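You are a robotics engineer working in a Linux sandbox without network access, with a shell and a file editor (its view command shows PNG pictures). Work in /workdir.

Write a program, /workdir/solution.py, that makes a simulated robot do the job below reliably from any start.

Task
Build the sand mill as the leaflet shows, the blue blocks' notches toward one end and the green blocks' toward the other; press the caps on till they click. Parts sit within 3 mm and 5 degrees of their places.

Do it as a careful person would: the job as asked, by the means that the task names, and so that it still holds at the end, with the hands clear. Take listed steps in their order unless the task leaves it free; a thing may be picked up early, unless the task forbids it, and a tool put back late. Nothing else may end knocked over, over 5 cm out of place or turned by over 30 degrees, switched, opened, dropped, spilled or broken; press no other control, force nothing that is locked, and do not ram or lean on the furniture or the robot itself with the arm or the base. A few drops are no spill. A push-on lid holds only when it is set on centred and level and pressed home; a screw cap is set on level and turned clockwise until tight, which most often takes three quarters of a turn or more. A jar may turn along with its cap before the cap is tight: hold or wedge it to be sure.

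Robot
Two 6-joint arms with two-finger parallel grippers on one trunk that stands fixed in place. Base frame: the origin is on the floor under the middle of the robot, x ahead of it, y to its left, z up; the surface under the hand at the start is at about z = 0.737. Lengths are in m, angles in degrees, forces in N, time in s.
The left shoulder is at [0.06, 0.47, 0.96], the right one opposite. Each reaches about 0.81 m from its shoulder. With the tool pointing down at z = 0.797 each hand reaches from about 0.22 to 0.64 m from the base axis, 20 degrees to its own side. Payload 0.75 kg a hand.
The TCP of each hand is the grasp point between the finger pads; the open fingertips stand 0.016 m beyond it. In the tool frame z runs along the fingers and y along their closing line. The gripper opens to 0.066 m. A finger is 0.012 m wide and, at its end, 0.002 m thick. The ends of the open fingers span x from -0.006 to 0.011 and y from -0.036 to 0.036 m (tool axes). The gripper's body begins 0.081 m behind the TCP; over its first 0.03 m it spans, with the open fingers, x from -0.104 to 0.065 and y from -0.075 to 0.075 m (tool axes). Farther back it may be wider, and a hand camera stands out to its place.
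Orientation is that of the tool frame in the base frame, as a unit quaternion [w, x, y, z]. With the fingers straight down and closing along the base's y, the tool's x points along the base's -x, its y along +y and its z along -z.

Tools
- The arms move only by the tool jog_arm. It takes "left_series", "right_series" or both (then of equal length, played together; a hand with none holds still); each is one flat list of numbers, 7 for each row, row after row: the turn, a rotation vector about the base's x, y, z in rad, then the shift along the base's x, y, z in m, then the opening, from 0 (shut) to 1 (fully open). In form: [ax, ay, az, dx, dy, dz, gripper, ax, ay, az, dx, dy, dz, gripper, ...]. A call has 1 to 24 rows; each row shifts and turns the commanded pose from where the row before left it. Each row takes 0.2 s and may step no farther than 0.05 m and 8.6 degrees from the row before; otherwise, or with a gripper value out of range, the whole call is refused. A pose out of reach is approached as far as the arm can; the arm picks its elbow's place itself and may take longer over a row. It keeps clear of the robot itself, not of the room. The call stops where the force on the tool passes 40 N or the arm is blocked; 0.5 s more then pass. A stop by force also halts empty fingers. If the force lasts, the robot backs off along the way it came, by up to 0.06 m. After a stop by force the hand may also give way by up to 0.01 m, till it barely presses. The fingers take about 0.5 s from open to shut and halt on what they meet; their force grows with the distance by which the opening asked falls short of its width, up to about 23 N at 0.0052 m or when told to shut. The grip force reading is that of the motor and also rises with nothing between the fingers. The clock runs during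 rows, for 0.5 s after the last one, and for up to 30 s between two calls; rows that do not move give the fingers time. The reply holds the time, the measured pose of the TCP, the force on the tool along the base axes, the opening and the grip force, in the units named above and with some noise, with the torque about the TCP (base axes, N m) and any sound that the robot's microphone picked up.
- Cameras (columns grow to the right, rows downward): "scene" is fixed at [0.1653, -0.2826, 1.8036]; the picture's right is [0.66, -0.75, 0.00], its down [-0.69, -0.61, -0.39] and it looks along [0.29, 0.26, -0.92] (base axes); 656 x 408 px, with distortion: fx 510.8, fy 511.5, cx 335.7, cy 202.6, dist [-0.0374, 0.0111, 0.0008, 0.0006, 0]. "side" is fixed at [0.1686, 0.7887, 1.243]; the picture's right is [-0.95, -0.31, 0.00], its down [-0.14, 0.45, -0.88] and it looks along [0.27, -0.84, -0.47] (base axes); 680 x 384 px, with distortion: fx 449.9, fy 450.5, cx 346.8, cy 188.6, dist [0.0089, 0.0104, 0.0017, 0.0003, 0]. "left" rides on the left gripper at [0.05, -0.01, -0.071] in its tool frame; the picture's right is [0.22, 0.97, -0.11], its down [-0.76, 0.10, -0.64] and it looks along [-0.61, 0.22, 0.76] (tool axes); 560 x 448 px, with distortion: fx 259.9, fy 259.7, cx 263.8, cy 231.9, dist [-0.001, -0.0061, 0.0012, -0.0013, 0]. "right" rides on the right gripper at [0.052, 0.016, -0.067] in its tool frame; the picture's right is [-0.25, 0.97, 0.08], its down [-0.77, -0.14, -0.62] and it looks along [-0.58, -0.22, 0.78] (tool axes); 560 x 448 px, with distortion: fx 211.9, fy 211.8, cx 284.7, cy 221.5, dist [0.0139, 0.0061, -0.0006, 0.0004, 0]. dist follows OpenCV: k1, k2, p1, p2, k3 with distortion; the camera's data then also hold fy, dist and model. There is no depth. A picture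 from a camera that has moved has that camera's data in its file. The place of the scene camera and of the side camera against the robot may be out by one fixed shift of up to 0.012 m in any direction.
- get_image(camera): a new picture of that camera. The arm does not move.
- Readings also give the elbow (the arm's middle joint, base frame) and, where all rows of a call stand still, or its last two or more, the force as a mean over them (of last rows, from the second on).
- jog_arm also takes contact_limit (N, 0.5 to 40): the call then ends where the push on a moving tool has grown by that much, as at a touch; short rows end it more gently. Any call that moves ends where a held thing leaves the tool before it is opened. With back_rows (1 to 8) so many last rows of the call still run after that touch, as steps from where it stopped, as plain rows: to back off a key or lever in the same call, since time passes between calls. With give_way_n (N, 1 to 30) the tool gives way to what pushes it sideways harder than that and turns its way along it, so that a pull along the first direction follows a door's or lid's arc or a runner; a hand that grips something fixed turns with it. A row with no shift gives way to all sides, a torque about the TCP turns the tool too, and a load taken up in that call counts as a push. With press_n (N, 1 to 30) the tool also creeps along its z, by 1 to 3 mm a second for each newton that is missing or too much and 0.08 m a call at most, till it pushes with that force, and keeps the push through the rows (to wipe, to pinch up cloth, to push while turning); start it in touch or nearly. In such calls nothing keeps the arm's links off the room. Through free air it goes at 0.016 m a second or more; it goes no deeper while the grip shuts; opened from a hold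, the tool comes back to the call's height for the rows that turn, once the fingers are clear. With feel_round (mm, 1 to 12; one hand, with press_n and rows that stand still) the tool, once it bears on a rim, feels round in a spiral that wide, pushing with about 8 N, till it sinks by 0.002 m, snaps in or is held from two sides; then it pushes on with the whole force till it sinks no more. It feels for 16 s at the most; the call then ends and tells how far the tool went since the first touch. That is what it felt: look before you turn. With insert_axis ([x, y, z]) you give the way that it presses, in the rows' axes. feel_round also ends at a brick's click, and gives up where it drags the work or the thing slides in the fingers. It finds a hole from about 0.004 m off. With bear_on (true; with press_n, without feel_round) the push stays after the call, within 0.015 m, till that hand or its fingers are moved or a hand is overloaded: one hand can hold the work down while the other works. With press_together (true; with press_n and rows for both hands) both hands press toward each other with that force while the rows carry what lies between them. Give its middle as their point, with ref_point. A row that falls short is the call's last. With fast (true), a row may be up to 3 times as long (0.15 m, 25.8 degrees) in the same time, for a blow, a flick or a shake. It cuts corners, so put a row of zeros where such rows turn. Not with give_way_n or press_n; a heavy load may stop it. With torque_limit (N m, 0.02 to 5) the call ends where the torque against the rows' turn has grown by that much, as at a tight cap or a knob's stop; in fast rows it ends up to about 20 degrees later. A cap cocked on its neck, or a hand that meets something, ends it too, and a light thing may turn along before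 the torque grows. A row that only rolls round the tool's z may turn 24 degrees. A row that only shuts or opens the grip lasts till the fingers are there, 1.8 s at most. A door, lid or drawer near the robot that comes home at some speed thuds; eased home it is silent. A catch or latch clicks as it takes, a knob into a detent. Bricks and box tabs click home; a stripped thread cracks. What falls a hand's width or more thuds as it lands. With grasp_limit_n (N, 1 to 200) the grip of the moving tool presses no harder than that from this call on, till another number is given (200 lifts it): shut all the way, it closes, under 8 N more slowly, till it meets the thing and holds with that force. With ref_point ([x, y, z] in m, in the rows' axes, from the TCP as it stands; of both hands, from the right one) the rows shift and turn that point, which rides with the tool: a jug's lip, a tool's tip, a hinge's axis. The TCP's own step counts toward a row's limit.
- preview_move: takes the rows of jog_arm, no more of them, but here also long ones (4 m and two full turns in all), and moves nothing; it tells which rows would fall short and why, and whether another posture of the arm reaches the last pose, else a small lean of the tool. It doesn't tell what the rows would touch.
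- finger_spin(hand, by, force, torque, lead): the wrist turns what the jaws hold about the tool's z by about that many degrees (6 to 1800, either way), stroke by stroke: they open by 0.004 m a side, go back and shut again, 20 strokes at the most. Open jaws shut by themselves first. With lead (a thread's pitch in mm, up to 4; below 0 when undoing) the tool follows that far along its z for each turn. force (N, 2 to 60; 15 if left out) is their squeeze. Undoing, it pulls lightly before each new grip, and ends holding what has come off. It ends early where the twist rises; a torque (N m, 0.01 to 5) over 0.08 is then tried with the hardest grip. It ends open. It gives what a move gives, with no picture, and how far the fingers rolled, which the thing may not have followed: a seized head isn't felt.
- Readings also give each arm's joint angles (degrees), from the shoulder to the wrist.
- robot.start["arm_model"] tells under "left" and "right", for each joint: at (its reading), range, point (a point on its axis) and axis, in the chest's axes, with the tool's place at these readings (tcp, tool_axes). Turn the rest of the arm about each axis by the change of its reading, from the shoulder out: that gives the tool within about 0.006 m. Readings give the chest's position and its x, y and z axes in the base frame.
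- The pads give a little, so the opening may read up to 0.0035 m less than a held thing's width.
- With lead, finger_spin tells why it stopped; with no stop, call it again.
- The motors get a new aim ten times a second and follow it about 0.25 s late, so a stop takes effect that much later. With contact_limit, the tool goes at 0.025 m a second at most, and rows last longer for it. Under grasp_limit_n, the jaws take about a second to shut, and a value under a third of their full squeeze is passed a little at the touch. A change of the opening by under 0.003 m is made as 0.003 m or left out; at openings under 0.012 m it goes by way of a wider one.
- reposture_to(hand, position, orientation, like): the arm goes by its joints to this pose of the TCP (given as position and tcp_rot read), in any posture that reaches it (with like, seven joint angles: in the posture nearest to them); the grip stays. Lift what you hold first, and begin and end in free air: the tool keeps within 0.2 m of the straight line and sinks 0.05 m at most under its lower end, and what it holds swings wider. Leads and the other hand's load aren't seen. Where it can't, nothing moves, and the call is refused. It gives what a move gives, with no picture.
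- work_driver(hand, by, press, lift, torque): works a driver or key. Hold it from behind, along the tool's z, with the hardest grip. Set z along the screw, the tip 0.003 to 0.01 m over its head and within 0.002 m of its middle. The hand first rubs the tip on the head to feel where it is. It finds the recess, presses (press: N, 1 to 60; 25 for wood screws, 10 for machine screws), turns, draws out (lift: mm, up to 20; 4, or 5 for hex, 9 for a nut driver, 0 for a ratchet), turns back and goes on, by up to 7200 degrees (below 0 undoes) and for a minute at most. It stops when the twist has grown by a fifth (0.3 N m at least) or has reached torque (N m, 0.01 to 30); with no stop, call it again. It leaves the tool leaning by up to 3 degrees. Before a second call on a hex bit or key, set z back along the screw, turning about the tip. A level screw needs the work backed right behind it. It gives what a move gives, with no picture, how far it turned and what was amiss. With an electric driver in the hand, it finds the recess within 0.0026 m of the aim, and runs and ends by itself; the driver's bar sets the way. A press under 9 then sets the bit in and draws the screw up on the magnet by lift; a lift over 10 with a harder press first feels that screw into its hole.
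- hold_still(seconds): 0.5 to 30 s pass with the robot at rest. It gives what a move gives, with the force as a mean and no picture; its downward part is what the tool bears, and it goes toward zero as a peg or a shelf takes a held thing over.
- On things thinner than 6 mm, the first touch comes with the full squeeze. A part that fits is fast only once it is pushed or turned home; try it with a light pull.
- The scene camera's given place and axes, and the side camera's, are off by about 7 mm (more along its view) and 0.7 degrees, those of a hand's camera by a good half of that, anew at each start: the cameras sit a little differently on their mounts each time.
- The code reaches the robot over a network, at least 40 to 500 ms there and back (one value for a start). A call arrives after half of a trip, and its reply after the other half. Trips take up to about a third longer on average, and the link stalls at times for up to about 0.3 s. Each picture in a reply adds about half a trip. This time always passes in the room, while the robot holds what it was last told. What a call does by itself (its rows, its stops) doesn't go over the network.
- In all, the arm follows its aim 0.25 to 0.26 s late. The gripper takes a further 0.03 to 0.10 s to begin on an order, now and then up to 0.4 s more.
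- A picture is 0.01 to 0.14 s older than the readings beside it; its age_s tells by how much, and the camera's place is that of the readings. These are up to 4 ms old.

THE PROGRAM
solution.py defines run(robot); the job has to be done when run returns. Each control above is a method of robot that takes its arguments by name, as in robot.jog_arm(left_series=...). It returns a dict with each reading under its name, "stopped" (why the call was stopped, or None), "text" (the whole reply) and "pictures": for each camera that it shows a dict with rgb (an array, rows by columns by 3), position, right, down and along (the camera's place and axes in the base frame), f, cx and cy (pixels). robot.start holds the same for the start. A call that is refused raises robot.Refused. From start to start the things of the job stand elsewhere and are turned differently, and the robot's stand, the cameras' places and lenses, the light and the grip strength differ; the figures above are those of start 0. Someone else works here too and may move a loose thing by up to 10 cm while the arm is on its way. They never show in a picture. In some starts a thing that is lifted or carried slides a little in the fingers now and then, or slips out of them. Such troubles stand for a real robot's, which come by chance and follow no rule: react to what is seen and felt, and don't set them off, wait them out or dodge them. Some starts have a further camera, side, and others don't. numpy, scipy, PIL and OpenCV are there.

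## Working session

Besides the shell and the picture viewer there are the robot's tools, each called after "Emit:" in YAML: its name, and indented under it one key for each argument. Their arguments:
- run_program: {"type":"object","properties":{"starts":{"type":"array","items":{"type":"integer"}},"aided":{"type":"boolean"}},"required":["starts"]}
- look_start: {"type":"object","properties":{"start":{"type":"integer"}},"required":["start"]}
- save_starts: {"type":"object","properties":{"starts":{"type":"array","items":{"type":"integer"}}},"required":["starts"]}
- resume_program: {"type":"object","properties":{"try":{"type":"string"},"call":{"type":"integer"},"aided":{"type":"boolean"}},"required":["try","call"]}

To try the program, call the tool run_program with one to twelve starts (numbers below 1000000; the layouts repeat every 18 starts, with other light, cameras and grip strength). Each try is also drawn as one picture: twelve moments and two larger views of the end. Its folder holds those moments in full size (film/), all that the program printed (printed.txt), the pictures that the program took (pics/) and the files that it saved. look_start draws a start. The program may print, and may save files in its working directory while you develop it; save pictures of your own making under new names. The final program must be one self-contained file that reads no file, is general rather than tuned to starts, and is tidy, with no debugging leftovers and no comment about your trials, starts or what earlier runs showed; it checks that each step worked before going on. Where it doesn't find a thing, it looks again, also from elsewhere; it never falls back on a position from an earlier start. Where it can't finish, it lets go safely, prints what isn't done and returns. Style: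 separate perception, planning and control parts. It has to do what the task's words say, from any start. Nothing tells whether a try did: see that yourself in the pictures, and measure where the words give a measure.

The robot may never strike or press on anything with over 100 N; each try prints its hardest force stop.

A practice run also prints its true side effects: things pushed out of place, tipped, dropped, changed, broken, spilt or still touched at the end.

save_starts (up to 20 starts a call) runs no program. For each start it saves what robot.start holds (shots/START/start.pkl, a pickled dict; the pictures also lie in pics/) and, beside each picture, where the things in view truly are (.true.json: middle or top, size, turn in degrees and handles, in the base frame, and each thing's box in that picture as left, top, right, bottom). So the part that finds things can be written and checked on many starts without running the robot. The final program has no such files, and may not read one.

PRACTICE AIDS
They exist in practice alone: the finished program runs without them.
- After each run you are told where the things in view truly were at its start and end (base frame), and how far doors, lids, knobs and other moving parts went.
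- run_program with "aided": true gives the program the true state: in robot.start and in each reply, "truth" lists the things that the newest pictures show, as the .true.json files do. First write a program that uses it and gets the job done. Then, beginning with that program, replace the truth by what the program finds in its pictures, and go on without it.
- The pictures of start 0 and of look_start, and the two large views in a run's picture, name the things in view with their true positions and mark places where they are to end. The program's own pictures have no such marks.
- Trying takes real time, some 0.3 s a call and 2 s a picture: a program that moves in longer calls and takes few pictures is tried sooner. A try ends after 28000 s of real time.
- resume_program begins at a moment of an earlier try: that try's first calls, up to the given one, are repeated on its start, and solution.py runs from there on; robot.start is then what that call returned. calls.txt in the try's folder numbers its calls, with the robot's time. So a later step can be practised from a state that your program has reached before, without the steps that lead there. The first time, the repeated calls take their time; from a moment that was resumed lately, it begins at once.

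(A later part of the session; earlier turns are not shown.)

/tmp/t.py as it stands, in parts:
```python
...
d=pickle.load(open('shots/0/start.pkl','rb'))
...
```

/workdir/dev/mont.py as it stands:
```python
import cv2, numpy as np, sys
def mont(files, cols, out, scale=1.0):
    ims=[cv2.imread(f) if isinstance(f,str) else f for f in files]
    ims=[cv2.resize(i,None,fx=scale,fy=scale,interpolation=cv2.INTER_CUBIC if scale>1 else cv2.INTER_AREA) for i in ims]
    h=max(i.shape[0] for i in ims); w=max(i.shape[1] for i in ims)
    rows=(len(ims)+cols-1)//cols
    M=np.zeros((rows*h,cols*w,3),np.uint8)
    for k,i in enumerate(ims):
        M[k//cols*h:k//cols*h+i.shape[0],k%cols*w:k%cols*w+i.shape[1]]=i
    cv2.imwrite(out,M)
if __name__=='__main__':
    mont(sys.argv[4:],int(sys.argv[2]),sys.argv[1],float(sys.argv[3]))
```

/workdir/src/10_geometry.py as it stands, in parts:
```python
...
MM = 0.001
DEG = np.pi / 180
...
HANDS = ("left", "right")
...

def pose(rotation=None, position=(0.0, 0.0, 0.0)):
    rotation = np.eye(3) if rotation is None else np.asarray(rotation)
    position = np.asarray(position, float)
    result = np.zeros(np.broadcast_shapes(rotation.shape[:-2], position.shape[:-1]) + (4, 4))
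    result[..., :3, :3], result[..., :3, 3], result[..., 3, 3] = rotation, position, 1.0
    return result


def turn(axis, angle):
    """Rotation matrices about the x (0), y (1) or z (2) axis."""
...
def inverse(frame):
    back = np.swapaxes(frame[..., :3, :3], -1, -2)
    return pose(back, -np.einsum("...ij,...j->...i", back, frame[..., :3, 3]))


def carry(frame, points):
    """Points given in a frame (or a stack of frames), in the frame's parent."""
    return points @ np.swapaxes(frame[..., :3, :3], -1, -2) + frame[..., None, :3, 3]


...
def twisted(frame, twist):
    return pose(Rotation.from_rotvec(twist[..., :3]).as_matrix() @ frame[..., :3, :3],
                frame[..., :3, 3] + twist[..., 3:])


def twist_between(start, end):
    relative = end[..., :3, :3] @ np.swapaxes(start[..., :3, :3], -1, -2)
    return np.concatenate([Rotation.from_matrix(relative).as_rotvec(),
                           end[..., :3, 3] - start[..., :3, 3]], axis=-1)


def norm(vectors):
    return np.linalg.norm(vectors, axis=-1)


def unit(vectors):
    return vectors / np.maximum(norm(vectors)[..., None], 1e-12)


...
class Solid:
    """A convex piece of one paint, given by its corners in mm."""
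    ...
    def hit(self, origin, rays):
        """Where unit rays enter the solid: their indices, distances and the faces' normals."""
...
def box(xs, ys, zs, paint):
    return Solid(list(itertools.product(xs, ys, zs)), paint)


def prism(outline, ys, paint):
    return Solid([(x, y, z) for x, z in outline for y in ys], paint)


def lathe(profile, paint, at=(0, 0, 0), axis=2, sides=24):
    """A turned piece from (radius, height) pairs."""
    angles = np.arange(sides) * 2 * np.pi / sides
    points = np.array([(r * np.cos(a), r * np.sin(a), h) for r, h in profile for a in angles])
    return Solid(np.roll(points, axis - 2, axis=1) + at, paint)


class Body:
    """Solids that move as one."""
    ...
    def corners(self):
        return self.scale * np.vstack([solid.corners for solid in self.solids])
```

View /workdir/out/a.png

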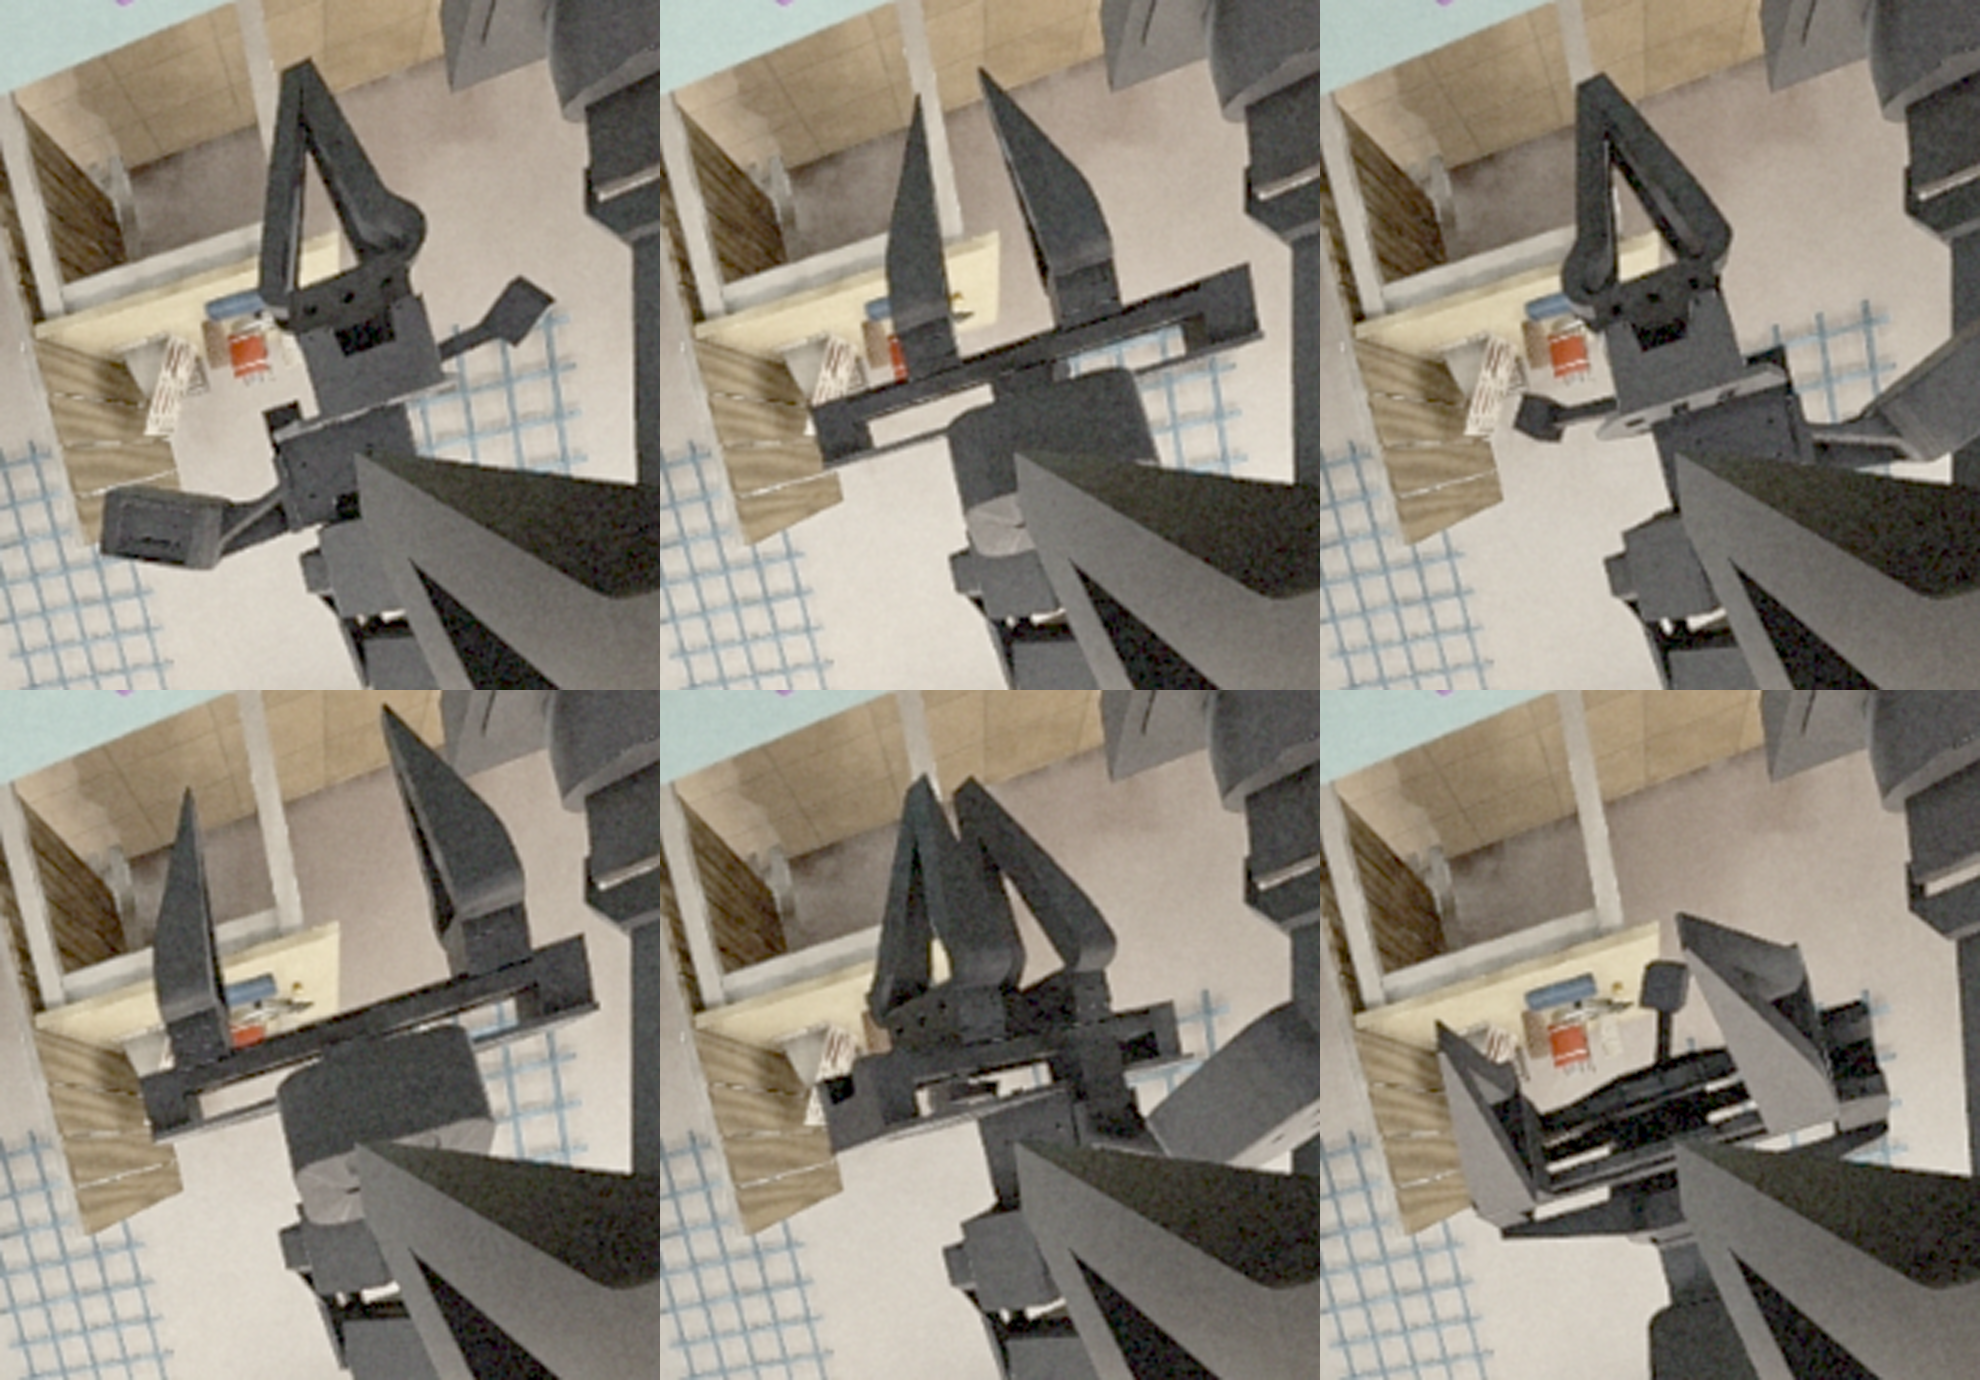

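```bash
cd /workdir; cat > dev/pshapes.py <<'E'
# parametric shapes for measuring dimensions
BLUE,GREEN,PURPLE,RED,YELLOW,ORANGE,WHITE,WOOD,BROWN,BLACK,HOLE,TABLE,OTHER=range(13)
P0=dict(bl=62.5,bt=10,hb=52,hg=78,px=48,py=36,hr=5.7,nx=18,nw=5,nd=10,nc=2.5,nxg=18,
 Bx=100,By=65,Bt=12,Bh=191.5,pr=5,pt=3.4,pc=3,Bc=1,
 rh=36,c0=18,c1=28,ct=10,
 Hx=48,Hy=27.5,Hh=56,Hx0=23,Hy0=27.5,Hs=8,Sx=17,Sy=24,Hw=3,Hwx=3.4,
 cr=9,ch=18.5,cz=13,cr1=7,cz1=16.5,cr2=3.5,
 wr=40,wy=30,w0=15,w1=18,ar=4,al=48,k0=8,k1=4.5,kh=25,
 Rx=90,Ry=46,Rt=6,Rr=-45,Rl=51,Ru=14,Ry0=28,Ry1=40,Rh=58,Rn=5,Ra=52,
 f0x=6,f0z=14,f1x=-6,f1z=16.5,fy=0.3,fs=0.087,ft=1.6,fo=0.42,f2x=17,f3x=-29)
def block(p,paint):
    h=p['hb'] if paint==BLUE else p['hg']; L=p['bl']; ys=(-p['bt'],p['bt']); n=p['nx'] if paint==BLUE else p['nxg']; w=p['nw']; c=p['nc']
    return [prism([(-L,0),(-L,h),(n-w-c,h),(n-w,h-c),(n-w,0)],ys,paint),prism([(L,0),(L,h),(n+w+c,h),(n+w,h-c),(n+w,0)],ys,paint),
      box((n-w,n+w),ys,(0,h-p['nd']),paint)]+[lathe([(p['hr'],-0.02),(p['hr'],h+0.02)],HOLE,(s*p['px'],0,0)) for s in(-1,1)]
def base(p):
    return [box((-p['Bx'],p['Bx']),(-p['By'],p['By']),(0,p['Bt']),WOOD)]+[lathe([(p['pr'],p['Bt']),(p['pr'],p['Bh']-p['pc']),(p['pt'],p['Bh'])],WOOD,(a*p['px'],b*p['py'],0)) for a in(-1,1) for b in(-1,1)]
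def bridge(p):
    o=[]
    for s in(-1,1):
        o+=[box((-p['bl'],p['bl']),(s*p['py']-p['bt'],s*p['py']+p['bt']),(0,p['rh']),WHITE),box((s*p['c0'],s*p['c1']),(p['bt']-p['py'],p['py']-p['bt']),(p['rh']-p['ct'],p['rh']),WHITE)]
        o+=[lathe([(p['hr'],-0.02),(p['hr'],p['rh']+0.02)],HOLE,(a*p['px'],s*p['py'],0)) for a in(-1,1)]
    return o
def hopper(p):
    o=[box((-p['Sx'],p['Sx']),(-p['Sy'],p['Sy']),(0,p['Hs']),ORANGE)]
    lv=[(p['Hx0'],p['Hy0'],p['Hs']),(p['Hx'],p['Hy'],p['Hh'])]
    for s in(-1,1):
        o+=[Solid([(a*(x-k*p['Hwx']),s*(y-k*p['Hw']),z) for x,y,z in lv for a in(-1,1) for k in(0,1)],ORANGE),
            Solid([(s*(x-k*p['Hwx']),a*(y-k*p['Hw']),z) for x,y,z in lv for a in(-1,1) for k in(0,1)],ORANGE)]
    return o
def cap(p): return [lathe([(p['cr'],0),(p['cr'],p['cz']),(p['cr1'],p['cz1']),(p['cr2'],p['ch'])],PURPLE)]
def wheel(p,paint):
    r=p['wr'] if paint==RED else p['wy']; o=[]
    for s in(-1,1):
        o+=[lathe([(r,s*p['w0']),(r,s*p['w1'])],paint,axis=1,sides=48),lathe([(p['k0'],s*p['w1']),(p['k1'],s*p['kh'])],WOOD,axis=1,sides=16),lathe([(p['ar'],s*p['kh']),(p['ar'],s*p['al'])],WOOD,axis=1,sides=16)]
    return o+[lathe([(r-2,-p['w0']),(r-2,p['w0'])],OTHER,axis=1)]
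def rest(p):
    o=[box((-p['Rx'],p['Rx']),(-p['Ry'],p['Ry']),(0,p['Rt']),BROWN)]
    for x in(p['Rr'],p['Rl']):
        for s in(-1,1):
            ys=(s*p['Ry0'],s*p['Ry1'])
            o+=[box((x+a*p['Rn'],x+a*p['Ru']),ys,(p['Rt'],p['Rh']),BROWN) for a in(-1,1)]+[box((x-p['Rn'],x+p['Rn']),ys,(p['Rt'],p['Ra']-p['ar']),BROWN)]
    return o
def fingers(p,w):
    o=[]
    for s in(-1,1):
        def piece(pts,outer=None): return Solid([(x,s*(w*500+p['fy']+y),z) for x,z in pts for y in((15-z)*p['fs'],outer or p['ft']+(15-z)*p['fo'])],BLACK if outer is None else OTHER)
        o+=[piece([(p['f0x'],p['f0z']),(p['f1x'],p['f1z']),(p['f2x'],-36),(p['f3x']*0.8,-36)]),piece([(17,-36),(26,-46),(26,-54),(17,-62),(17,-81),(-26,-81),(-31,-54),(-24,-36)],30)]
    return o
def shape(n,p):
    return {'blue':lambda:block(p,BLUE),'green':lambda:block(p,GREEN),'base':lambda:base(p),'bridge':lambda:bridge(p),'hopper':lambda:hopper(p),'cap':lambda:cap(p),'red':lambda:wheel(p,RED),'yellow':lambda:wheel(p,YELLOW),'rest':lambda:rest(p)}[n]()
E
cat > src/30_views.py <<'E'


# =====================================================================================
# Perception: pictures, and fitting the shapes to their edges
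# =====================================================================================

class View:
    """A picture with its lens and the pose of its camera (x right, y down, z ahead)."""

    def __init__(self, picture):
        self.image = picture["rgb"].astype(np.float32)
        self.size = np.array(self.image.shape[1::-1])
        self.focal = np.array([picture["f"], picture.get("fy", picture["f"])])
        self.middle = np.array([picture["cx"], picture["cy"]])
        self.distortion = np.array(picture.get("dist", np.zeros(5)), float)
        axes = np.stack([picture[name] for name in ("right", "down", "along")], 1)
        self.frame = pose(Rotation.from_matrix(axes).as_matrix(), picture["position"])
        self.clear = np.ones(self.image.shape[:2], np.uint8)
        self.table_colour = None

    def project(self, points):
        """Pixels of points in the base frame; far outside the picture for those behind it."""
        local = (points - self.frame[:3, 3]) @ self.frame[:3, :3]
        flat = local[..., :2] / np.maximum(local[..., 2:], 1e-4)
        x, y = flat[..., 0], flat[..., 1]
        k1, k2, p1, p2, k3 = self.distortion
        r2 = x * x + y * y
        bend = flat * (r2 * (k1 + r2 * (k2 + r2 * k3)))[..., None] + np.stack(
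            [2 * p1 * x * y + p2 * (r2 + 2 * x * x), p1 * (r2 + 2 * y * y) + 2 * p2 * x * y], -1)
        return (flat + bend * (r2 < 3.5)[..., None]) * self.focal + self.middle

    def rays(self, pixels):
        flat = (np.asarray(pixels, float).reshape(-1, 1, 2) - self.middle) / self.focal
        flat = cv2.undistortPoints(flat, np.eye(3), self.distortion)[:, 0]
        return unit(np.column_stack([flat, np.ones(len(flat))])) @ self.frame[:3, :3].T

    def shows(self, pixels):
        """Which pixels lie in the picture, clear of the camera's own fingers."""
        inside = np.all((pixels > 3) & (pixels < self.size - 4), -1)
        index = np.where(inside[..., None], pixels + 0.5, 0).astype(int)
        return inside & (self.clear[index[..., 1], index[..., 0]] > 0)

    def colours(self, pixels):
        return cv2.remap(self.image, pixels.astype(np.float32), None, cv2.INTER_CUBIC,
                         borderMode=cv2.BORDER_REPLICATE).clip(0, 255)


def trace(bodies, origin, rays):
    """What each ray meets first: distance, index of the body, paint (-1: none) and normal."""
    depth = np.full(len(rays), np.inf)
    owner, paint = np.full((2, len(rays)), -1)
    normal = np.zeros((len(rays), 3))
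    for index, body in enumerate(bodies):
        axes = body.frame[:3, :3]
        start, local = (origin - body.frame[:3, 3]) @ axes / body.scale, rays @ axes
        offsets = np.array([solid.centre for solid in body.solids]) - start
        radii = np.array([solid.radius for solid in body.solids])
        along = (local @ offsets.T).max(0, initial=0.0)
        for solid in itertools.compress(body.solids, norm(offsets) ** 2 - along ** 2 < radii ** 2):
            met, distance, face = solid.hit(start, local)
            first = distance * body.scale < depth[met]
            met = met[first]
            depth[met], normal[met] = distance[first] * body.scale, face[first] @ axes.T
            owner[met], paint[met] = index, solid.paint
    return depth, owner, paint, normal


class Outline:
    """Points along those edges of a body that a view should show, and where it shows them."""

    def __init__(self, view, body, bodies, spacing=3.0):
        self.view, self.body = view, body
        self.points, self.tangents = self._sample(spacing)
        eye = view.frame[:3, 3]
        sight = self.places() - eye
        across = unit(np.cross(sight, self.tangents @ body.frame[:3, :3].T)) * 0.6 / view.focal[0]
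        rays = unit(np.vstack([unit(sight) - across, unit(sight) + across]))
        depth, owner, paint, normal = (np.stack(np.split(found, 2)) for found in trace(bodies, eye, rays))
        beyond = (depth - norm(sight)) / norm(sight) * view.focal[0]
        own = (owner == bodies.index(body)) & (abs(beyond) < 4)
        crease = np.sum(normal[0] * normal[1], 1) < 0.6
        step = (beyond.max(0) > 12) | (paint[0] != paint[1])
        keep = own.any(0) & (beyond.min(0) > -4) & (crease | step) & ~(own & (paint == OTHER)).any(0)
        self.points, self.tangents, self.paints = self.points[keep], self.tangents[keep], paint[:, keep]
        self.found, self.normals = np.zeros((2, len(self.points), 2))
        self.quality = np.zeros(len(self.points))

    def _sample(self, spacing):
        view, body = self.view, self.body
        edges = np.vstack([solid.edges for solid in body.solids])
        normals = np.vstack([solid.edge_normals for solid in body.solids])
        eye = (view.frame[:3, 3] - body.frame[:3, 3]) @ body.frame[:3, :3] / body.scale
        facing = np.einsum("ekj,ej->ek", normals, eye - edges[:, 0]) > 0
        sharp = np.sum(normals[:, 0] * normals[:, 1], 1) < 0.75
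        edges = edges[(facing[:, 0] != facing[:, 1]) | (sharp & facing.any(1))]
        ranges = norm(edges - eye)
        spans = norm(np.diff(unit(edges - eye), axis=1)[:, 0]) * view.focal[0] / spacing
        ends = np.cumsum(spans)
        marks = np.arange(0.5, spans.sum(), max(1.0, spans.sum() / 900))
        index = np.searchsorted(ends, marks)
        part = 1 - (ends[index] - marks) / spans[index]
        part = part * ranges[index, 0] / (part * ranges[index, 0] + (1 - part) * ranges[index, 1])
        runs = edges[index, 1] - edges[index, 0]
        points = edges[index, 0] + part[:, None] * runs
        shown = view.shows(view.project(carry(body.frame, points * body.scale)))
        return points[shown], unit(runs[shown])

    def places(self):
        return carry(self.body.frame, self.points * self.body.scale)

    def search(self, reach):
        """Look up to so many pixels across each edge for a step between the right colours."""
        if not len(self.points):
            return
        view, places = self.view, self.places()
        pixels = view.project(places)
        along = unit(view.project(places + 1e-5 * self.tangents @ self.body.frame[:3, :3].T) - pixels)
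        self.normals = np.column_stack([-along[:, 1], along[:, 0]])
        offsets = np.arange(-int(2 * reach) - 4, int(2 * reach) + 5) / 2
        line = pixels[:, None] + offsets[:, None] * self.normals[:, None]
        colour = np.mean([view.colours(line + side * along[:, None]) for side in (-1, 0, 1)], 0)
        change = colour[:, 2:] - colour[:, :-2]
        slope = np.sqrt((change @ (0.3, 0.59, 0.11)) ** 2 + 0.15 * np.sum(change ** 2, -1))
        before, here, after = slope[:, 2:-4], slope[:, 3:-3], slope[:, 4:-2]
        score = (here >= before) & (here > after) * view.shows(line[:, 4:-4])
        score = score * here ** 2 / (here ** 2 + 16) * (here / (here.max(1, keepdims=True) + 1e-6)) ** 0.5
        for side, beside in enumerate((colour[:, 1:-7], colour[:, 7:-1])):
            paint, opposite = self.paints[side], self.paints[1 - side]
            known = (paint >= 0) & (paint != OTHER)
            alike = likeness(beside, np.where(known, paint, opposite)[:, None], view.table_colour)
            score = score * np.where(known[:, None], 0.05 + 0.95 * alike, 1 - 0.6 * alike)
        best = (score * np.exp(-0.5 * (offsets[4:-4] / reach) ** 2)).argmax(1)
        pick = np.arange(len(best)), best
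        peak = (before - after)[pick] / np.minimum((before - 2 * here + after)[pick], -1e-6) / 4
        self.found = pixels + (offsets[4:-4][best] + peak.clip(-0.25, 0.25))[:, None] * self.normals
        self.quality = score[pick] * np.where(self.paints[0] == self.paints[1], 0.5, 1.0)

    def misses(self):
        return np.sum((self.found - self.view.project(self.places())) * self.normals, 1)

    def gradients(self):
        """How each point's pixel moves across its edge for a shift of the point."""
        local = (self.places() - self.view.frame[:3, 3]) @ self.view.frame[:3, :3]
        depth = np.maximum(local[:, 2:], 5 * MM)
        lateral = self.normals * self.view.focal / depth
        ahead = -np.sum(lateral * local[:, :2] / depth, 1)
        return np.column_stack([lateral, ahead]) @ self.view.frame[:3, :3].T

    def confirmed(self):
        """For each point on a border between two colours, whether the picture bears it out."""
        borders = self.paints[0] != self.paints[1]
        return ((abs(self.misses()) < 1.0) & (self.quality > 0.15))[borders]


class Belief:
    """That a view or body is near a pose, in the base frame or in the frame of an anchor."""

    def __init__(self, thing, turn_spread, shift_spread, anchor=None):
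        self.thing, self.anchor = thing, anchor
        self.frame = thing.frame if anchor is None else inverse(anchor.frame) @ thing.frame
        self.spread = np.concatenate([np.ones(3) * turn_spread, np.ones(3) * shift_spread])

    def rows(self, slots, width):
        expected = self.frame if self.anchor is None else self.anchor.frame @ self.frame
        rows = np.zeros((6, width))
        rows[:, slots[self.thing]] = np.eye(6)
        if self.anchor in slots:
            follows = np.eye(6)
            follows[3:, :3] = np.cross(np.eye(3), expected[:3, 3] - self.anchor.frame[:3, 3]).T
            rows[:, slots[self.anchor]] = -follows
        return rows / self.spread[:, None], twist_between(self.thing.frame, expected) / self.spread


EDGE_NOISE = 0.7


def edge_rows(outline, slots, width, tolerance):
    """Weighted least-squares rows of an outline; the last column is that of the common size."""
    misses, gradients, places = outline.misses(), outline.gradients(), outline.places()
    weights = np.sqrt(outline.quality) / (1 + (misses / tolerance) ** 2) / EDGE_NOISE
    rows = np.zeros((len(misses), width))
    for thing, sign in ((outline.body, 1), (outline.view, -1)):
        if thing in slots:
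            rows[:, slots[thing]] = sign * np.hstack([np.cross(places - thing.frame[:3, 3], gradients), gradients])
    rows[:, -1] = np.sum(gradients * (places - outline.body.frame[:3, 3]), 1)
    return rows * weights[:, None], misses * weights


def fit(pairs, bodies, beliefs, reaches=(8, 4, 2)):
    """Move the things that have beliefs till each (view, body) pair's edges match.

    Bodies hide one another. Returns the pairs' outlines.
    """
    things = list(dict.fromkeys(belief.thing for belief in beliefs))
    slots = {thing: slice(6 * k, 6 * k + 6) for k, thing in enumerate(things)}
    width = 6 * len(things) + 1
    for reach in reaches:
        outlines = [Outline(view, body, bodies) for view, body in pairs]
        for outline in outlines:
            outline.search(reach)
        for tolerance in reach * np.array([0.9, 0.6, 0.4, 0.3]):
            parts = [edge_rows(outline, slots, width, tolerance) for outline in outlines]
            parts = [(rows * 2 / reach, misses * 2 / reach) for rows, misses in parts]
            parts += [belief.rows(slots, width) for belief in beliefs]
            rows, misses = (np.concatenate(part) for part in zip(*parts))
            rows = rows[:, :-1]
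            step = np.linalg.solve(rows.T @ rows, rows.T @ misses)
            for thing, slot in slots.items():
                thing.frame = twisted(thing.frame, step[slot])
    return outlines
E
cat > dev/common.py <<'E'
import sys,os,json,pickle,glob,time
sys.path.insert(0,'/workdir/dev')
from mont import mont
NAMES={'blue side block':'blue','green side block':'green','mill base':'base','post cap':'cap','mill bridge':'bridge','sand hopper':'hopper','red paddle wheel':'red','yellow paddle wheel':'yellow','wheel rest':'rest'}
def truth(s):
    th={}
    for f in glob.glob(f'/workdir/shots/{s%18}/pics/000_*.true.json')+glob.glob(f'/workdir/shots/{s%18+18}/pics/000_*.true.json'):
        for t in json.load(open(f))['things']:
            if not any(k[0]==t['name'] and np.linalg.norm(np.array(k[1])-t['centre'])<0.005 for k in th): th[(t['name'],tuple(t['centre']))]=t
    return [th[k] for k in sorted(th)]
def true_scale(T):
    t=[t for t in T if t['name']=='mill base'][0]; return sum(t['size'])/(0.2+0.13+0.1915)
def true_table(T):
    return np.mean([t['centre'][2]-t['size'][2]/2 for t in T if NAMES.get(t['name']) in('blue','green','base','cap','bridge','hopper','rest')])
def true_frame(t,z0):
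    n=NAMES[t['name']]; c=list(t['centre'])
    if n not in('red','yellow'): c[2]=z0
    return pose(turn(2,t['yaw']*DEG),c)
def draw(view,outs,k=2,crop=None):
    im=cv2.resize(view.image[:,:,::-1].astype(np.uint8),None,fx=k,fy=k,interpolation=cv2.INTER_CUBIC)
    for o in outs:
        if o.view is not view or not len(o.points): continue
        px=view.project(o.places()); m=o.misses()
        for p,mm,q in zip(px,m,o.quality):
            c=(0,255,0) if abs(mm)<0.5 and q>0.1 else (0,255,255) if abs(mm)<1 and q>0.1 else (0,0,255)
            if abs(p).max()<2000: cv2.circle(im,tuple(int(round(x)) for x in ((p+0.5)*k-0.5)*16),12,c,-1,cv2.LINE_AA,4)
    if crop:
        px=np.vstack([view.project(o.places()) for o in outs if o.view is view]+[np.zeros((0,2))])
        c=(px.min(0)+px.max(0))/2 if len(px) else view.size/2
        x,y=np.clip(c-np.array(crop)/2,0,view.size-crop).astype(int); im=im[y*k:(y+crop[1])*k,x*k:(x+crop[0])*k]
    return im
E
cat > dev/boot.py <<'E'
for f in ['src/10_geometry.py','dev/pshapes.py','src/30_views.py','dev/common.py']: exec(compile(open('/workdir/'+f).read(),f,'exec'))
np.set_printoptions(precision=2,suppress=True,linewidth=170)
def likeness(c,paint,table): return np.ones(c.shape[:-1])
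SHP={n:shape(n,P0) for n in NAMES.values()}
E
cat > dev/colours.py <<'E'
exec(open('/workdir/dev/boot.py').read())
data=[]; ims=[]
for s in sorted(int(x.split('/')[-1]) for x in glob.glob('/workdir/shots/*')):
    T=truth(s); sc=true_scale(T); z0=true_table(T); d=pickle.load(open(f'/workdir/shots/{s}/start.pkl','rb'))
    bodies=[Body(SHP[NAMES[t['name']]],true_frame(t,z0),sc) for t in T if t['name'] in NAMES]
    for c,p in d['pictures'].items():
        v=View(p); f0=v.frame
        B=[t for t in json.load(open(f'/workdir/shots/{s}/pics/000_{c}.true.json'))['things'] if t.get('box') and t.get('tilt')==0 and t['name'] in NAMES and t['name'] not in('mill base','wheel rest','sand hopper') and min(t['box'][:2])>1 and (np.array(t['box'][2:])<v.size-2).all()]
        def res(x):
            v.frame=twisted(f0,x); r=[x/([.03]*3+[.005]*3)]
            for t in B:
                px=v.project(carry(true_frame(t,z0),Body(SHP[NAMES[t['name']]],None,sc).corners())); r.append(np.r_[px.min(0),px.max(0)]-t['box'])
            return np.concatenate(r)
        if len(B)<2: continue
        r=least_squares(res,np.zeros(6),loss='soft_l1'); res(r.x)
        occ=[]
        if c in HANDS:
            q=d[c+'_tcp_rot']; tool=pose(Rotation.from_quat(q[1:]+q[:1]).as_matrix(),d[c+'_position'])
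            occ=[Body(fingers(P0,0.066),v.frame@inverse(f0)@tool)]
        outs=fit([(v,b) for b in bodies],bodies+occ,[Belief(v,0.01,0.004)],(3,2))
        g=np.stack(np.meshgrid(np.arange(v.size[0]),np.arange(v.size[1])),-1).reshape(-1,2)
        rays=v.rays(g); dep,own,pa,nm=trace(bodies+occ,v.frame[:3,3],rays)
        X=v.frame[:3,3]+rays*((z0-v.frame[2,3])/rays[:,2])[:,None]
        pa[(pa<0)&(rays[:,2]<0)&(X[:,0]>.26)&(X[:,0]<.65)&(X[:,1]>-.55)&(X[:,1]<.35)]=TABLE
        data.append((s,c,p['rgb'],pa.reshape(v.size[::-1]).astype(np.int8),v.frame))
        if s<3: ims.append(draw(v,outs,1))
        if s<6: print(s,c,len(B),np.round(np.median(abs(r.fun[6:])),1),twist_between(f0,v.frame)*([1/DEG]*3+[1000]*3),np.concatenate([o.confirmed() for o in outs]).mean().round(2))
pickle.dump(data,open('/workdir/out/labels.pkl','wb')); mont(ims,3,'/workdir/out/a.png')
E
time python3 dev/colours.py
```

```text
0 scene 9 0.5 [-0.3  -0.13 -0.14  2.4  -1.86 -1.5 ] 0.76
0 right 2 4.6 [   3.5    -4.06    1.19 -104.49    0.33   10.56] 0.28
0 left 7 0.6 [-1.73  1.18  2.61 -1.7  -0.44 -2.1 ] 0.76
0 side 8 0.3 [ 0.44 -0.32  0.04 -1.94 -8.79  5.38] 0.85
1 scene 9 0.3 [ 0.96  0.63 -0.25 -0.46  6.96  9.65] 0.84
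1 right 3 0.7 [-1.13 -2.55  6.03 -3.93 -3.19  1.66] 0.78
1 left 6 0.2 [ 3.46 -1.64 -1.02  3.32  3.01 -4.17] 0.67
1 side 9 0.4 [ -0.18   0.07   0.14 -12.29  -3.92   1.34] 0.81
2 scene 8 0.5 [ 0.13  0.19 -0.03 -2.6  -3.14 10.83] 0.73
2 right 2 0.6 [  1.3   -2.24  -2.41 -10.41   3.39   1.95] 0.79
2 left 7 0.3 [ 0.73 -1.22 -0.52  3.34 -1.85  4.12] 0.69
2 side 9 0.2 [-0.05  0.05 -0.19 -2.55 -9.2   3.54] 0.77
3 scene 9 0.3 [-0.1   0.5  -0.31 -0.95 -7.25  7.29] 0.81
3 right 6 0.7 [-1.96 -4.4   1.05 -6.65 15.57  0.33] 0.62
3 left 4 0.3 [ 1.91  0.48 -1.11 -3.03 -1.02  4.6 ] 0.82
3 side 9 0.3 [ 0.14  0.28 -0.06 -2.73 -4.02  2.06] 0.7
4 scene 9 0.3 [ 0.47 -0.28  0.2   1.78 -3.22  2.86] 0.72
4 right 6 0.5 [ 3.29  1.98 -3.25 -0.42  4.78  9.73] 0.68
4 left 8 0.3 [1.71 1.28 1.03 3.34 2.   0.55] 0.83
4 side 9 0.3 [-0.11 -0.22 -0.01  7.63 -9.1   2.58] 0.89
5 scene 9 0.3 [-0.43 -0.85  0.38 10.42  0.41 10.11] 0.87
5 right 3 0.3 [ 0.11  1.79 -1.14  0.15 -4.63  3.2 ] 0.84
5 left 7 0.3 [-1.36  0.95  0.25  1.11 -3.59  5.62] 0.8
5 side 8 0.3 [ 0.57 -0.01  0.1  10.1  -3.37 -0.06] 0.87
real	0m34.717s
user	1m6.923s
sys	0m0.661s
```

View /workdir/out/a.png

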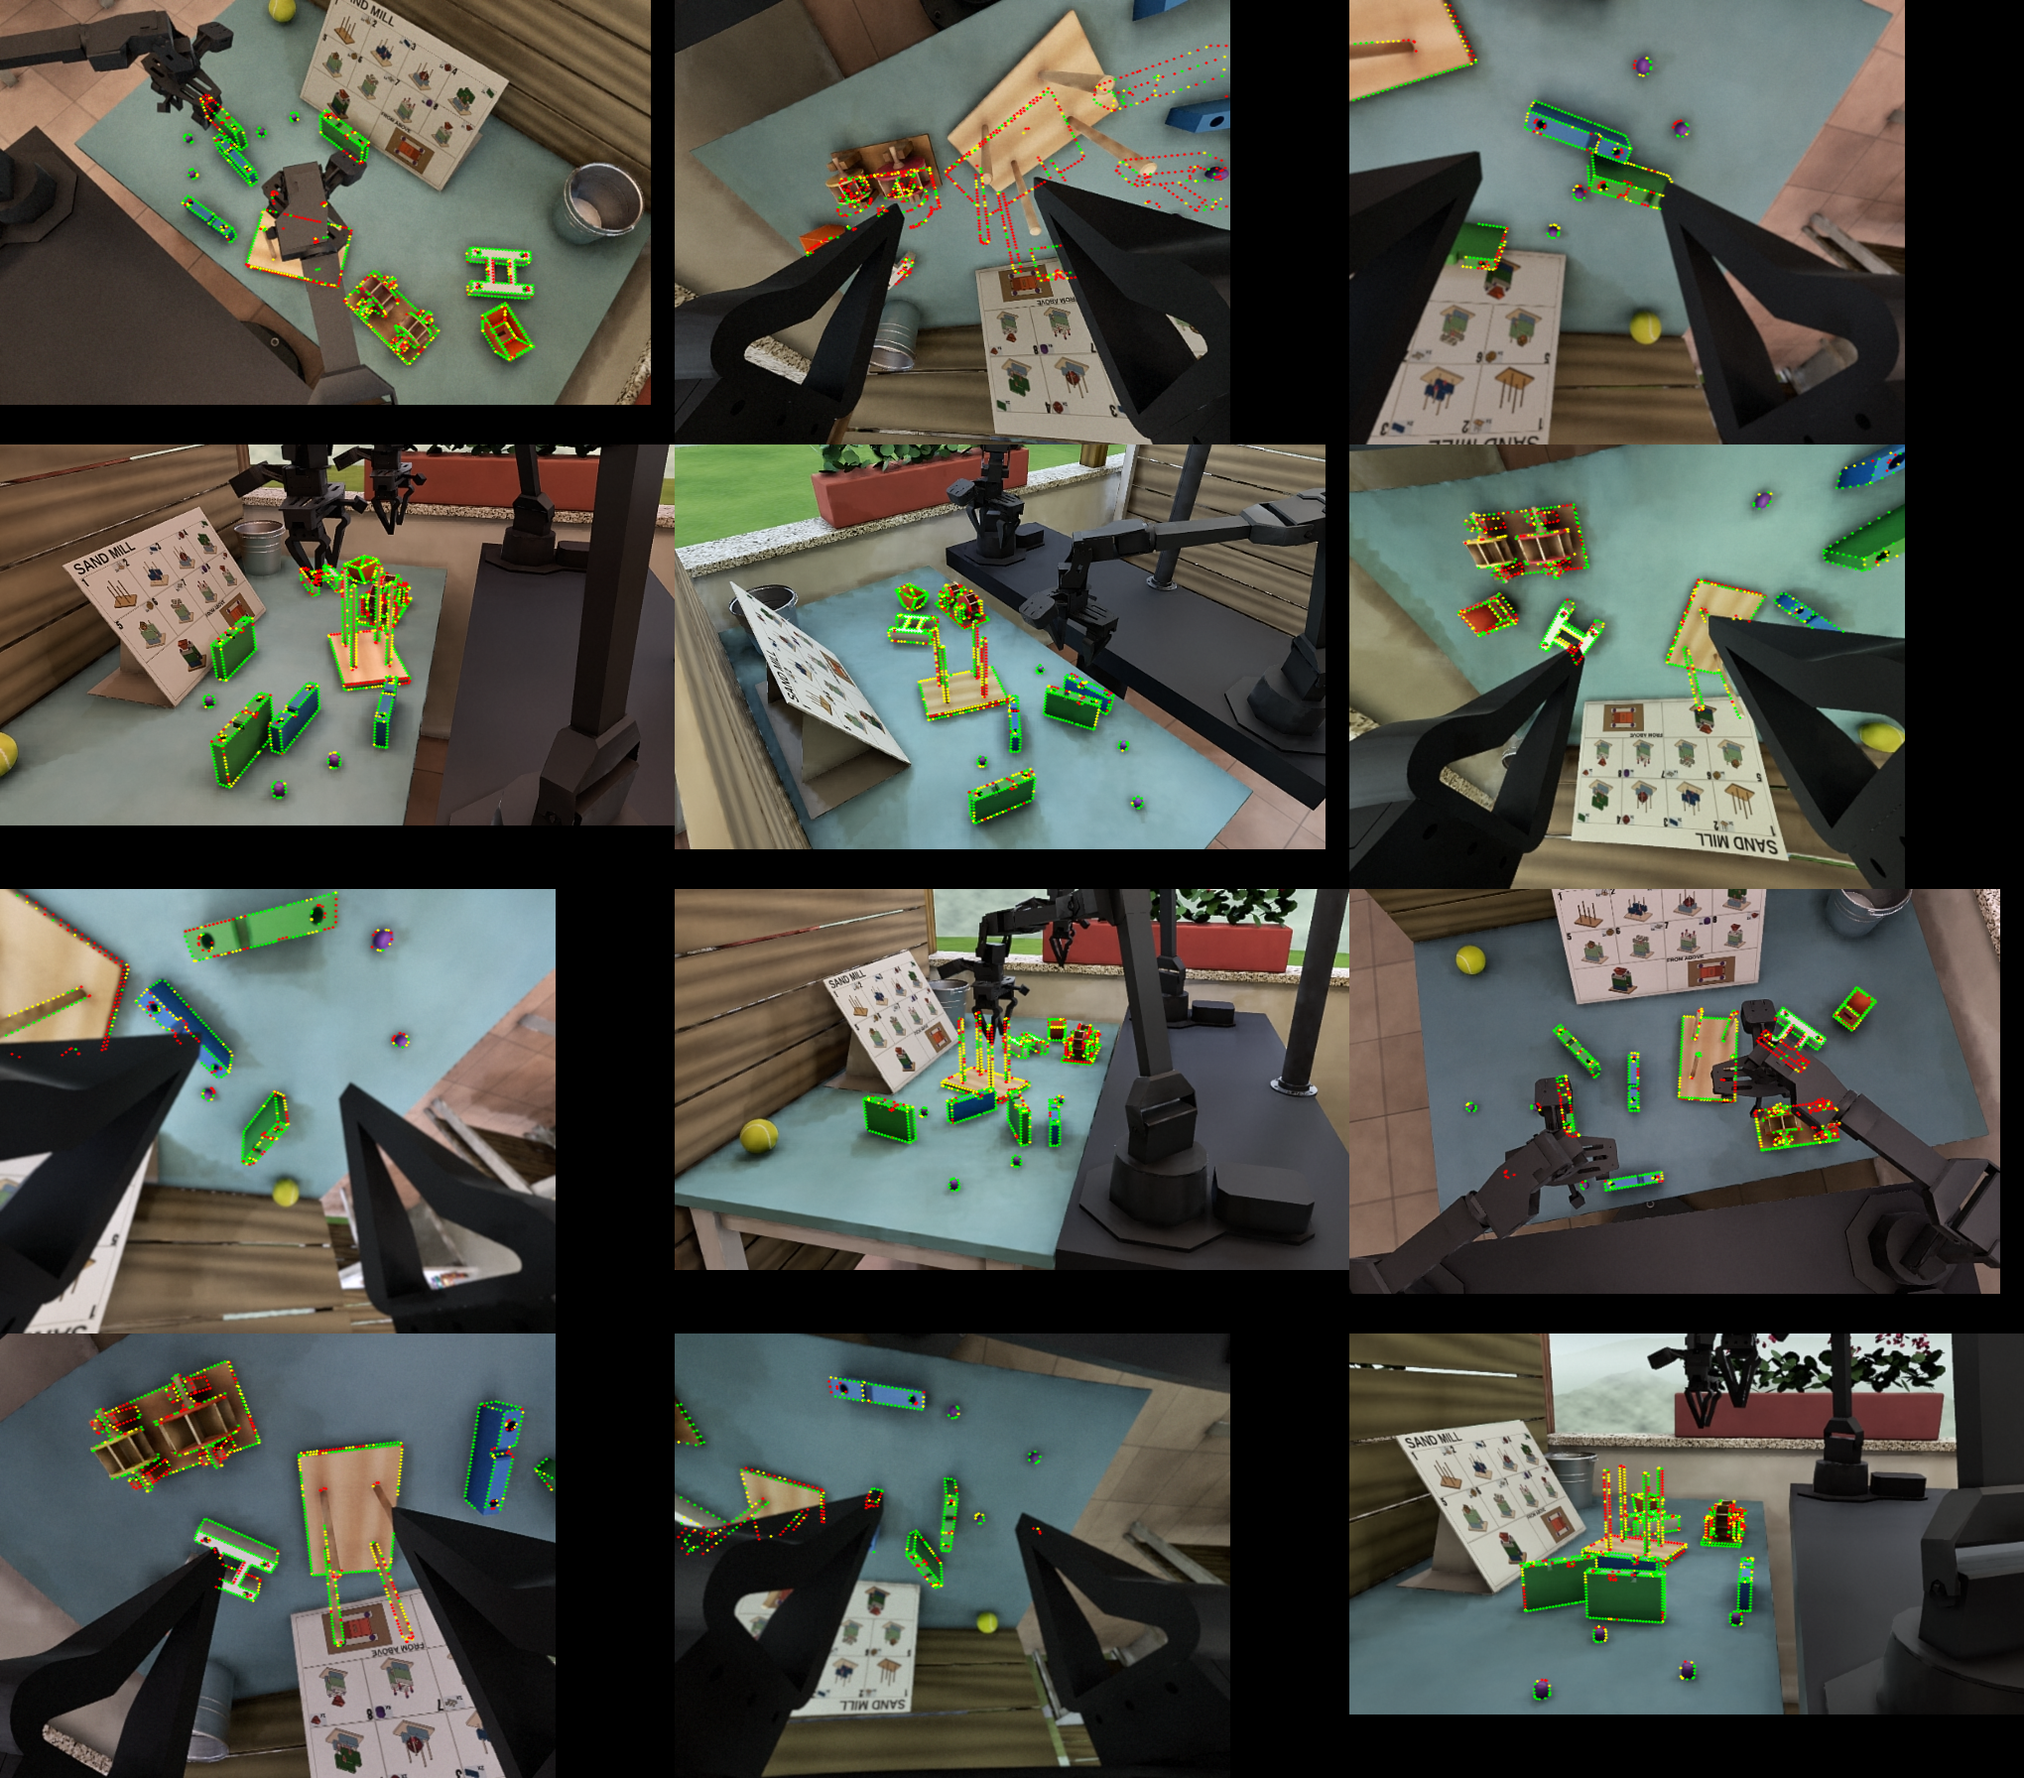

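Emit:
save_starts:
  starts: [36,37,38,39,40,41,42,43,44,45,46,47,48,49,50,51,52,53,54,55]

```text
shots/36: start.pkl, pics/000_scene.true.json, pics/000_right.true.json, pics/000_left.true.json, pics/000_side.true.json
shots/37: start.pkl, pics/000_scene.true.json, pics/000_right.true.json, pics/000_left.true.json, pics/000_side.true.json
shots/38: start.pkl, pics/000_scene.true.json, pics/000_right.true.json, pics/000_left.true.json, pics/000_side.true.json
shots/39: start.pkl, pics/000_scene.true.json, pics/000_right.true.json, pics/000_left.true.json, pics/000_side.true.json
shots/40: start.pkl, pics/000_scene.true.json, pics/000_right.true.json, pics/000_left.true.json, pics/000_side.true.json
shots/41: start.pkl, pics/000_scene.true.json, pics/000_right.true.json, pics/000_left.true.json, pics/000_side.true.json
shots/42: start.pkl, pics/000_scene.true.json, pics/000_right.true.json, pics/000_left.true.json, pics/000_side.true.json
shots/43: start.pkl, pics/000_scene.true.json, pics/000_right.true.json, pics/000_left.true.json, pics/000_side.true.json
shots/44: start.pkl, pics/000_scene.true.json, pics/000_right.true.json, pics/000_left.true.json, pics/000_side.true.json
shots/45: start.pkl, pics/000_scene.true.json, pics/000_right.true.json, pics/000_left.true.json, pics/000_side.true.json
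shots/46: start.pkl, pics/000_scene.true.json, pics/000_right.true.json, pics/000_left.true.json, pics/000_side.true.json
shots/47: start.pkl, pics/000_scene.true.json, pics/000_right.true.json, pics/000_left.true.json, pics/000_side.true.json
shots/48: start.pkl, pics/000_scene.true.json, pics/000_right.true.json, pics/000_left.true.json, pics/000_side.true.json
shots/49: start.pkl, pics/000_scene.true.json, pics/000_right.true.json, pics/000_left.true.json, pics/000_side.true.json
shots/50: start.pkl, pics/000_scene.true.json, pics/000_right.true.json, pics/000_left.true.json, pics/000_side.true.json
shots/51: start.pkl, pics/000_scene.true.json, pics/000_right.true.json, pics/000_left.true.json, pics/000_side.true.json
shots/52: start.pkl, pics/000_scene.true.json, pics/000_right.true.json, pics/000_left.true.json, pics/000_side.true.json
shots/53: start.pkl, pics/000_scene.true.json, pics/000_right.true.json, pics/000_left.true.json, pics/000_side.true.json
shots/54: start.pkl, pics/000_scene.true.json, pics/000_right.true.json, pics/000_left.true.json, pics/000_side.true.json
shots/55: start.pkl, pics/000_scene.true.json, pics/000_right.true.json, pics/000_left.true.json, pics/000_side.true.json
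```

```bash
cd /workdir; export OMP_NUM_THREADS=1 OPENBLAS_NUM_THREADS=1; sed -i 's/if len(B)<2/if len(B)<3/; s/if s<6: print/if s<0: print/' dev/colours.py; python3 dev/colours.py; cat > dev/col2.py <<'E'
exec(open('/workdir/dev/boot.py').read())
D=pickle.load(open('/workdir/out/labels.pkl','rb')); rng=np.random.default_rng(0)
def feat(c):
    l=np.log(c+10.); return np.stack([l[...,0]-l[...,1],l[...,2]-l[...,1],l.mean(-1)],-1)
X=[];Y=[];T=[];I=[]
for k,(s,c,rgb,pa,fr) in enumerate(D):
    im=cv2.GaussianBlur(rgb.astype(np.float32),(0,0),0.6); f=feat(im)
    dark=(im.max(-1)<95)&(np.hypot(f[...,0],f[...,1])<0.35)&(f[...,0]>-0.1)
    if ((pa==TABLE)&~dark).sum()<500: continue
    t=np.median(f[(pa==TABLE)&~dark],0)
    for p in range(12):
        m=cv2.erode((pa==p).astype(np.uint8),np.ones((3,3)) if p!=BLACK else np.ones((45,45)))>0
        if c not in HANDS and p not in (HOLE,): m&=~(cv2.dilate(cv2.erode(dark.astype(np.uint8),np.ones((4,4))),np.ones((9,9)))>0)
        if c in HANDS and p!=BLACK: m&=~(cv2.dilate(((pa==BLACK)|((pa==OTHER)&(np.arange(448)[:,None]>200))).astype(np.uint8),np.ones((41,41)))>0)
        x=f[m]
        if len(x)>150: x=x[rng.choice(len(x),150,replace=False)]
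        X+=[x];Y+=[np.full(len(x),p)];T+=[np.tile(t,(len(x),1))];I+=[np.full(len(x),k)]
X,Y,T,I=map(np.concatenate,(X,Y,T,I)); pickle.dump((X,Y,T,I),open('/workdir/out/cols.pkl','wb'))
print(T.mean(0),T.std(0),np.bincount(Y))
cols=[(255,80,0),(0,200,0),(200,0,160),(0,0,255),(0,230,230),(0,140,255),(255,255,255),(150,200,240),(30,70,130),(90,90,90),(0,0,0),(160,160,60)]
out=[]
for ax in [(0,1),(0,2)]:
    im=np.full((800,800,3),40,np.uint8); Z=X-T*[0.85,0.85,1]+T.mean(0)*[.85,.85,0]
    for i in rng.permutation(len(X))[:90000]:
        cv2.circle(im,(int(320+Z[i,ax[0]]*220),int(400-Z[i,ax[1]]*220)),0,cols[Y[i]])
    out.append(im)
mont(out,2,'/workdir/out/a.png')
E
python3 dev/col2.py
```

```text
[-0.19 -0.05  4.94] [0.06 0.06 0.13] [28628 28650 25059 12398  7108 17998 21230 28865 21336 12150 12904 28950]
```

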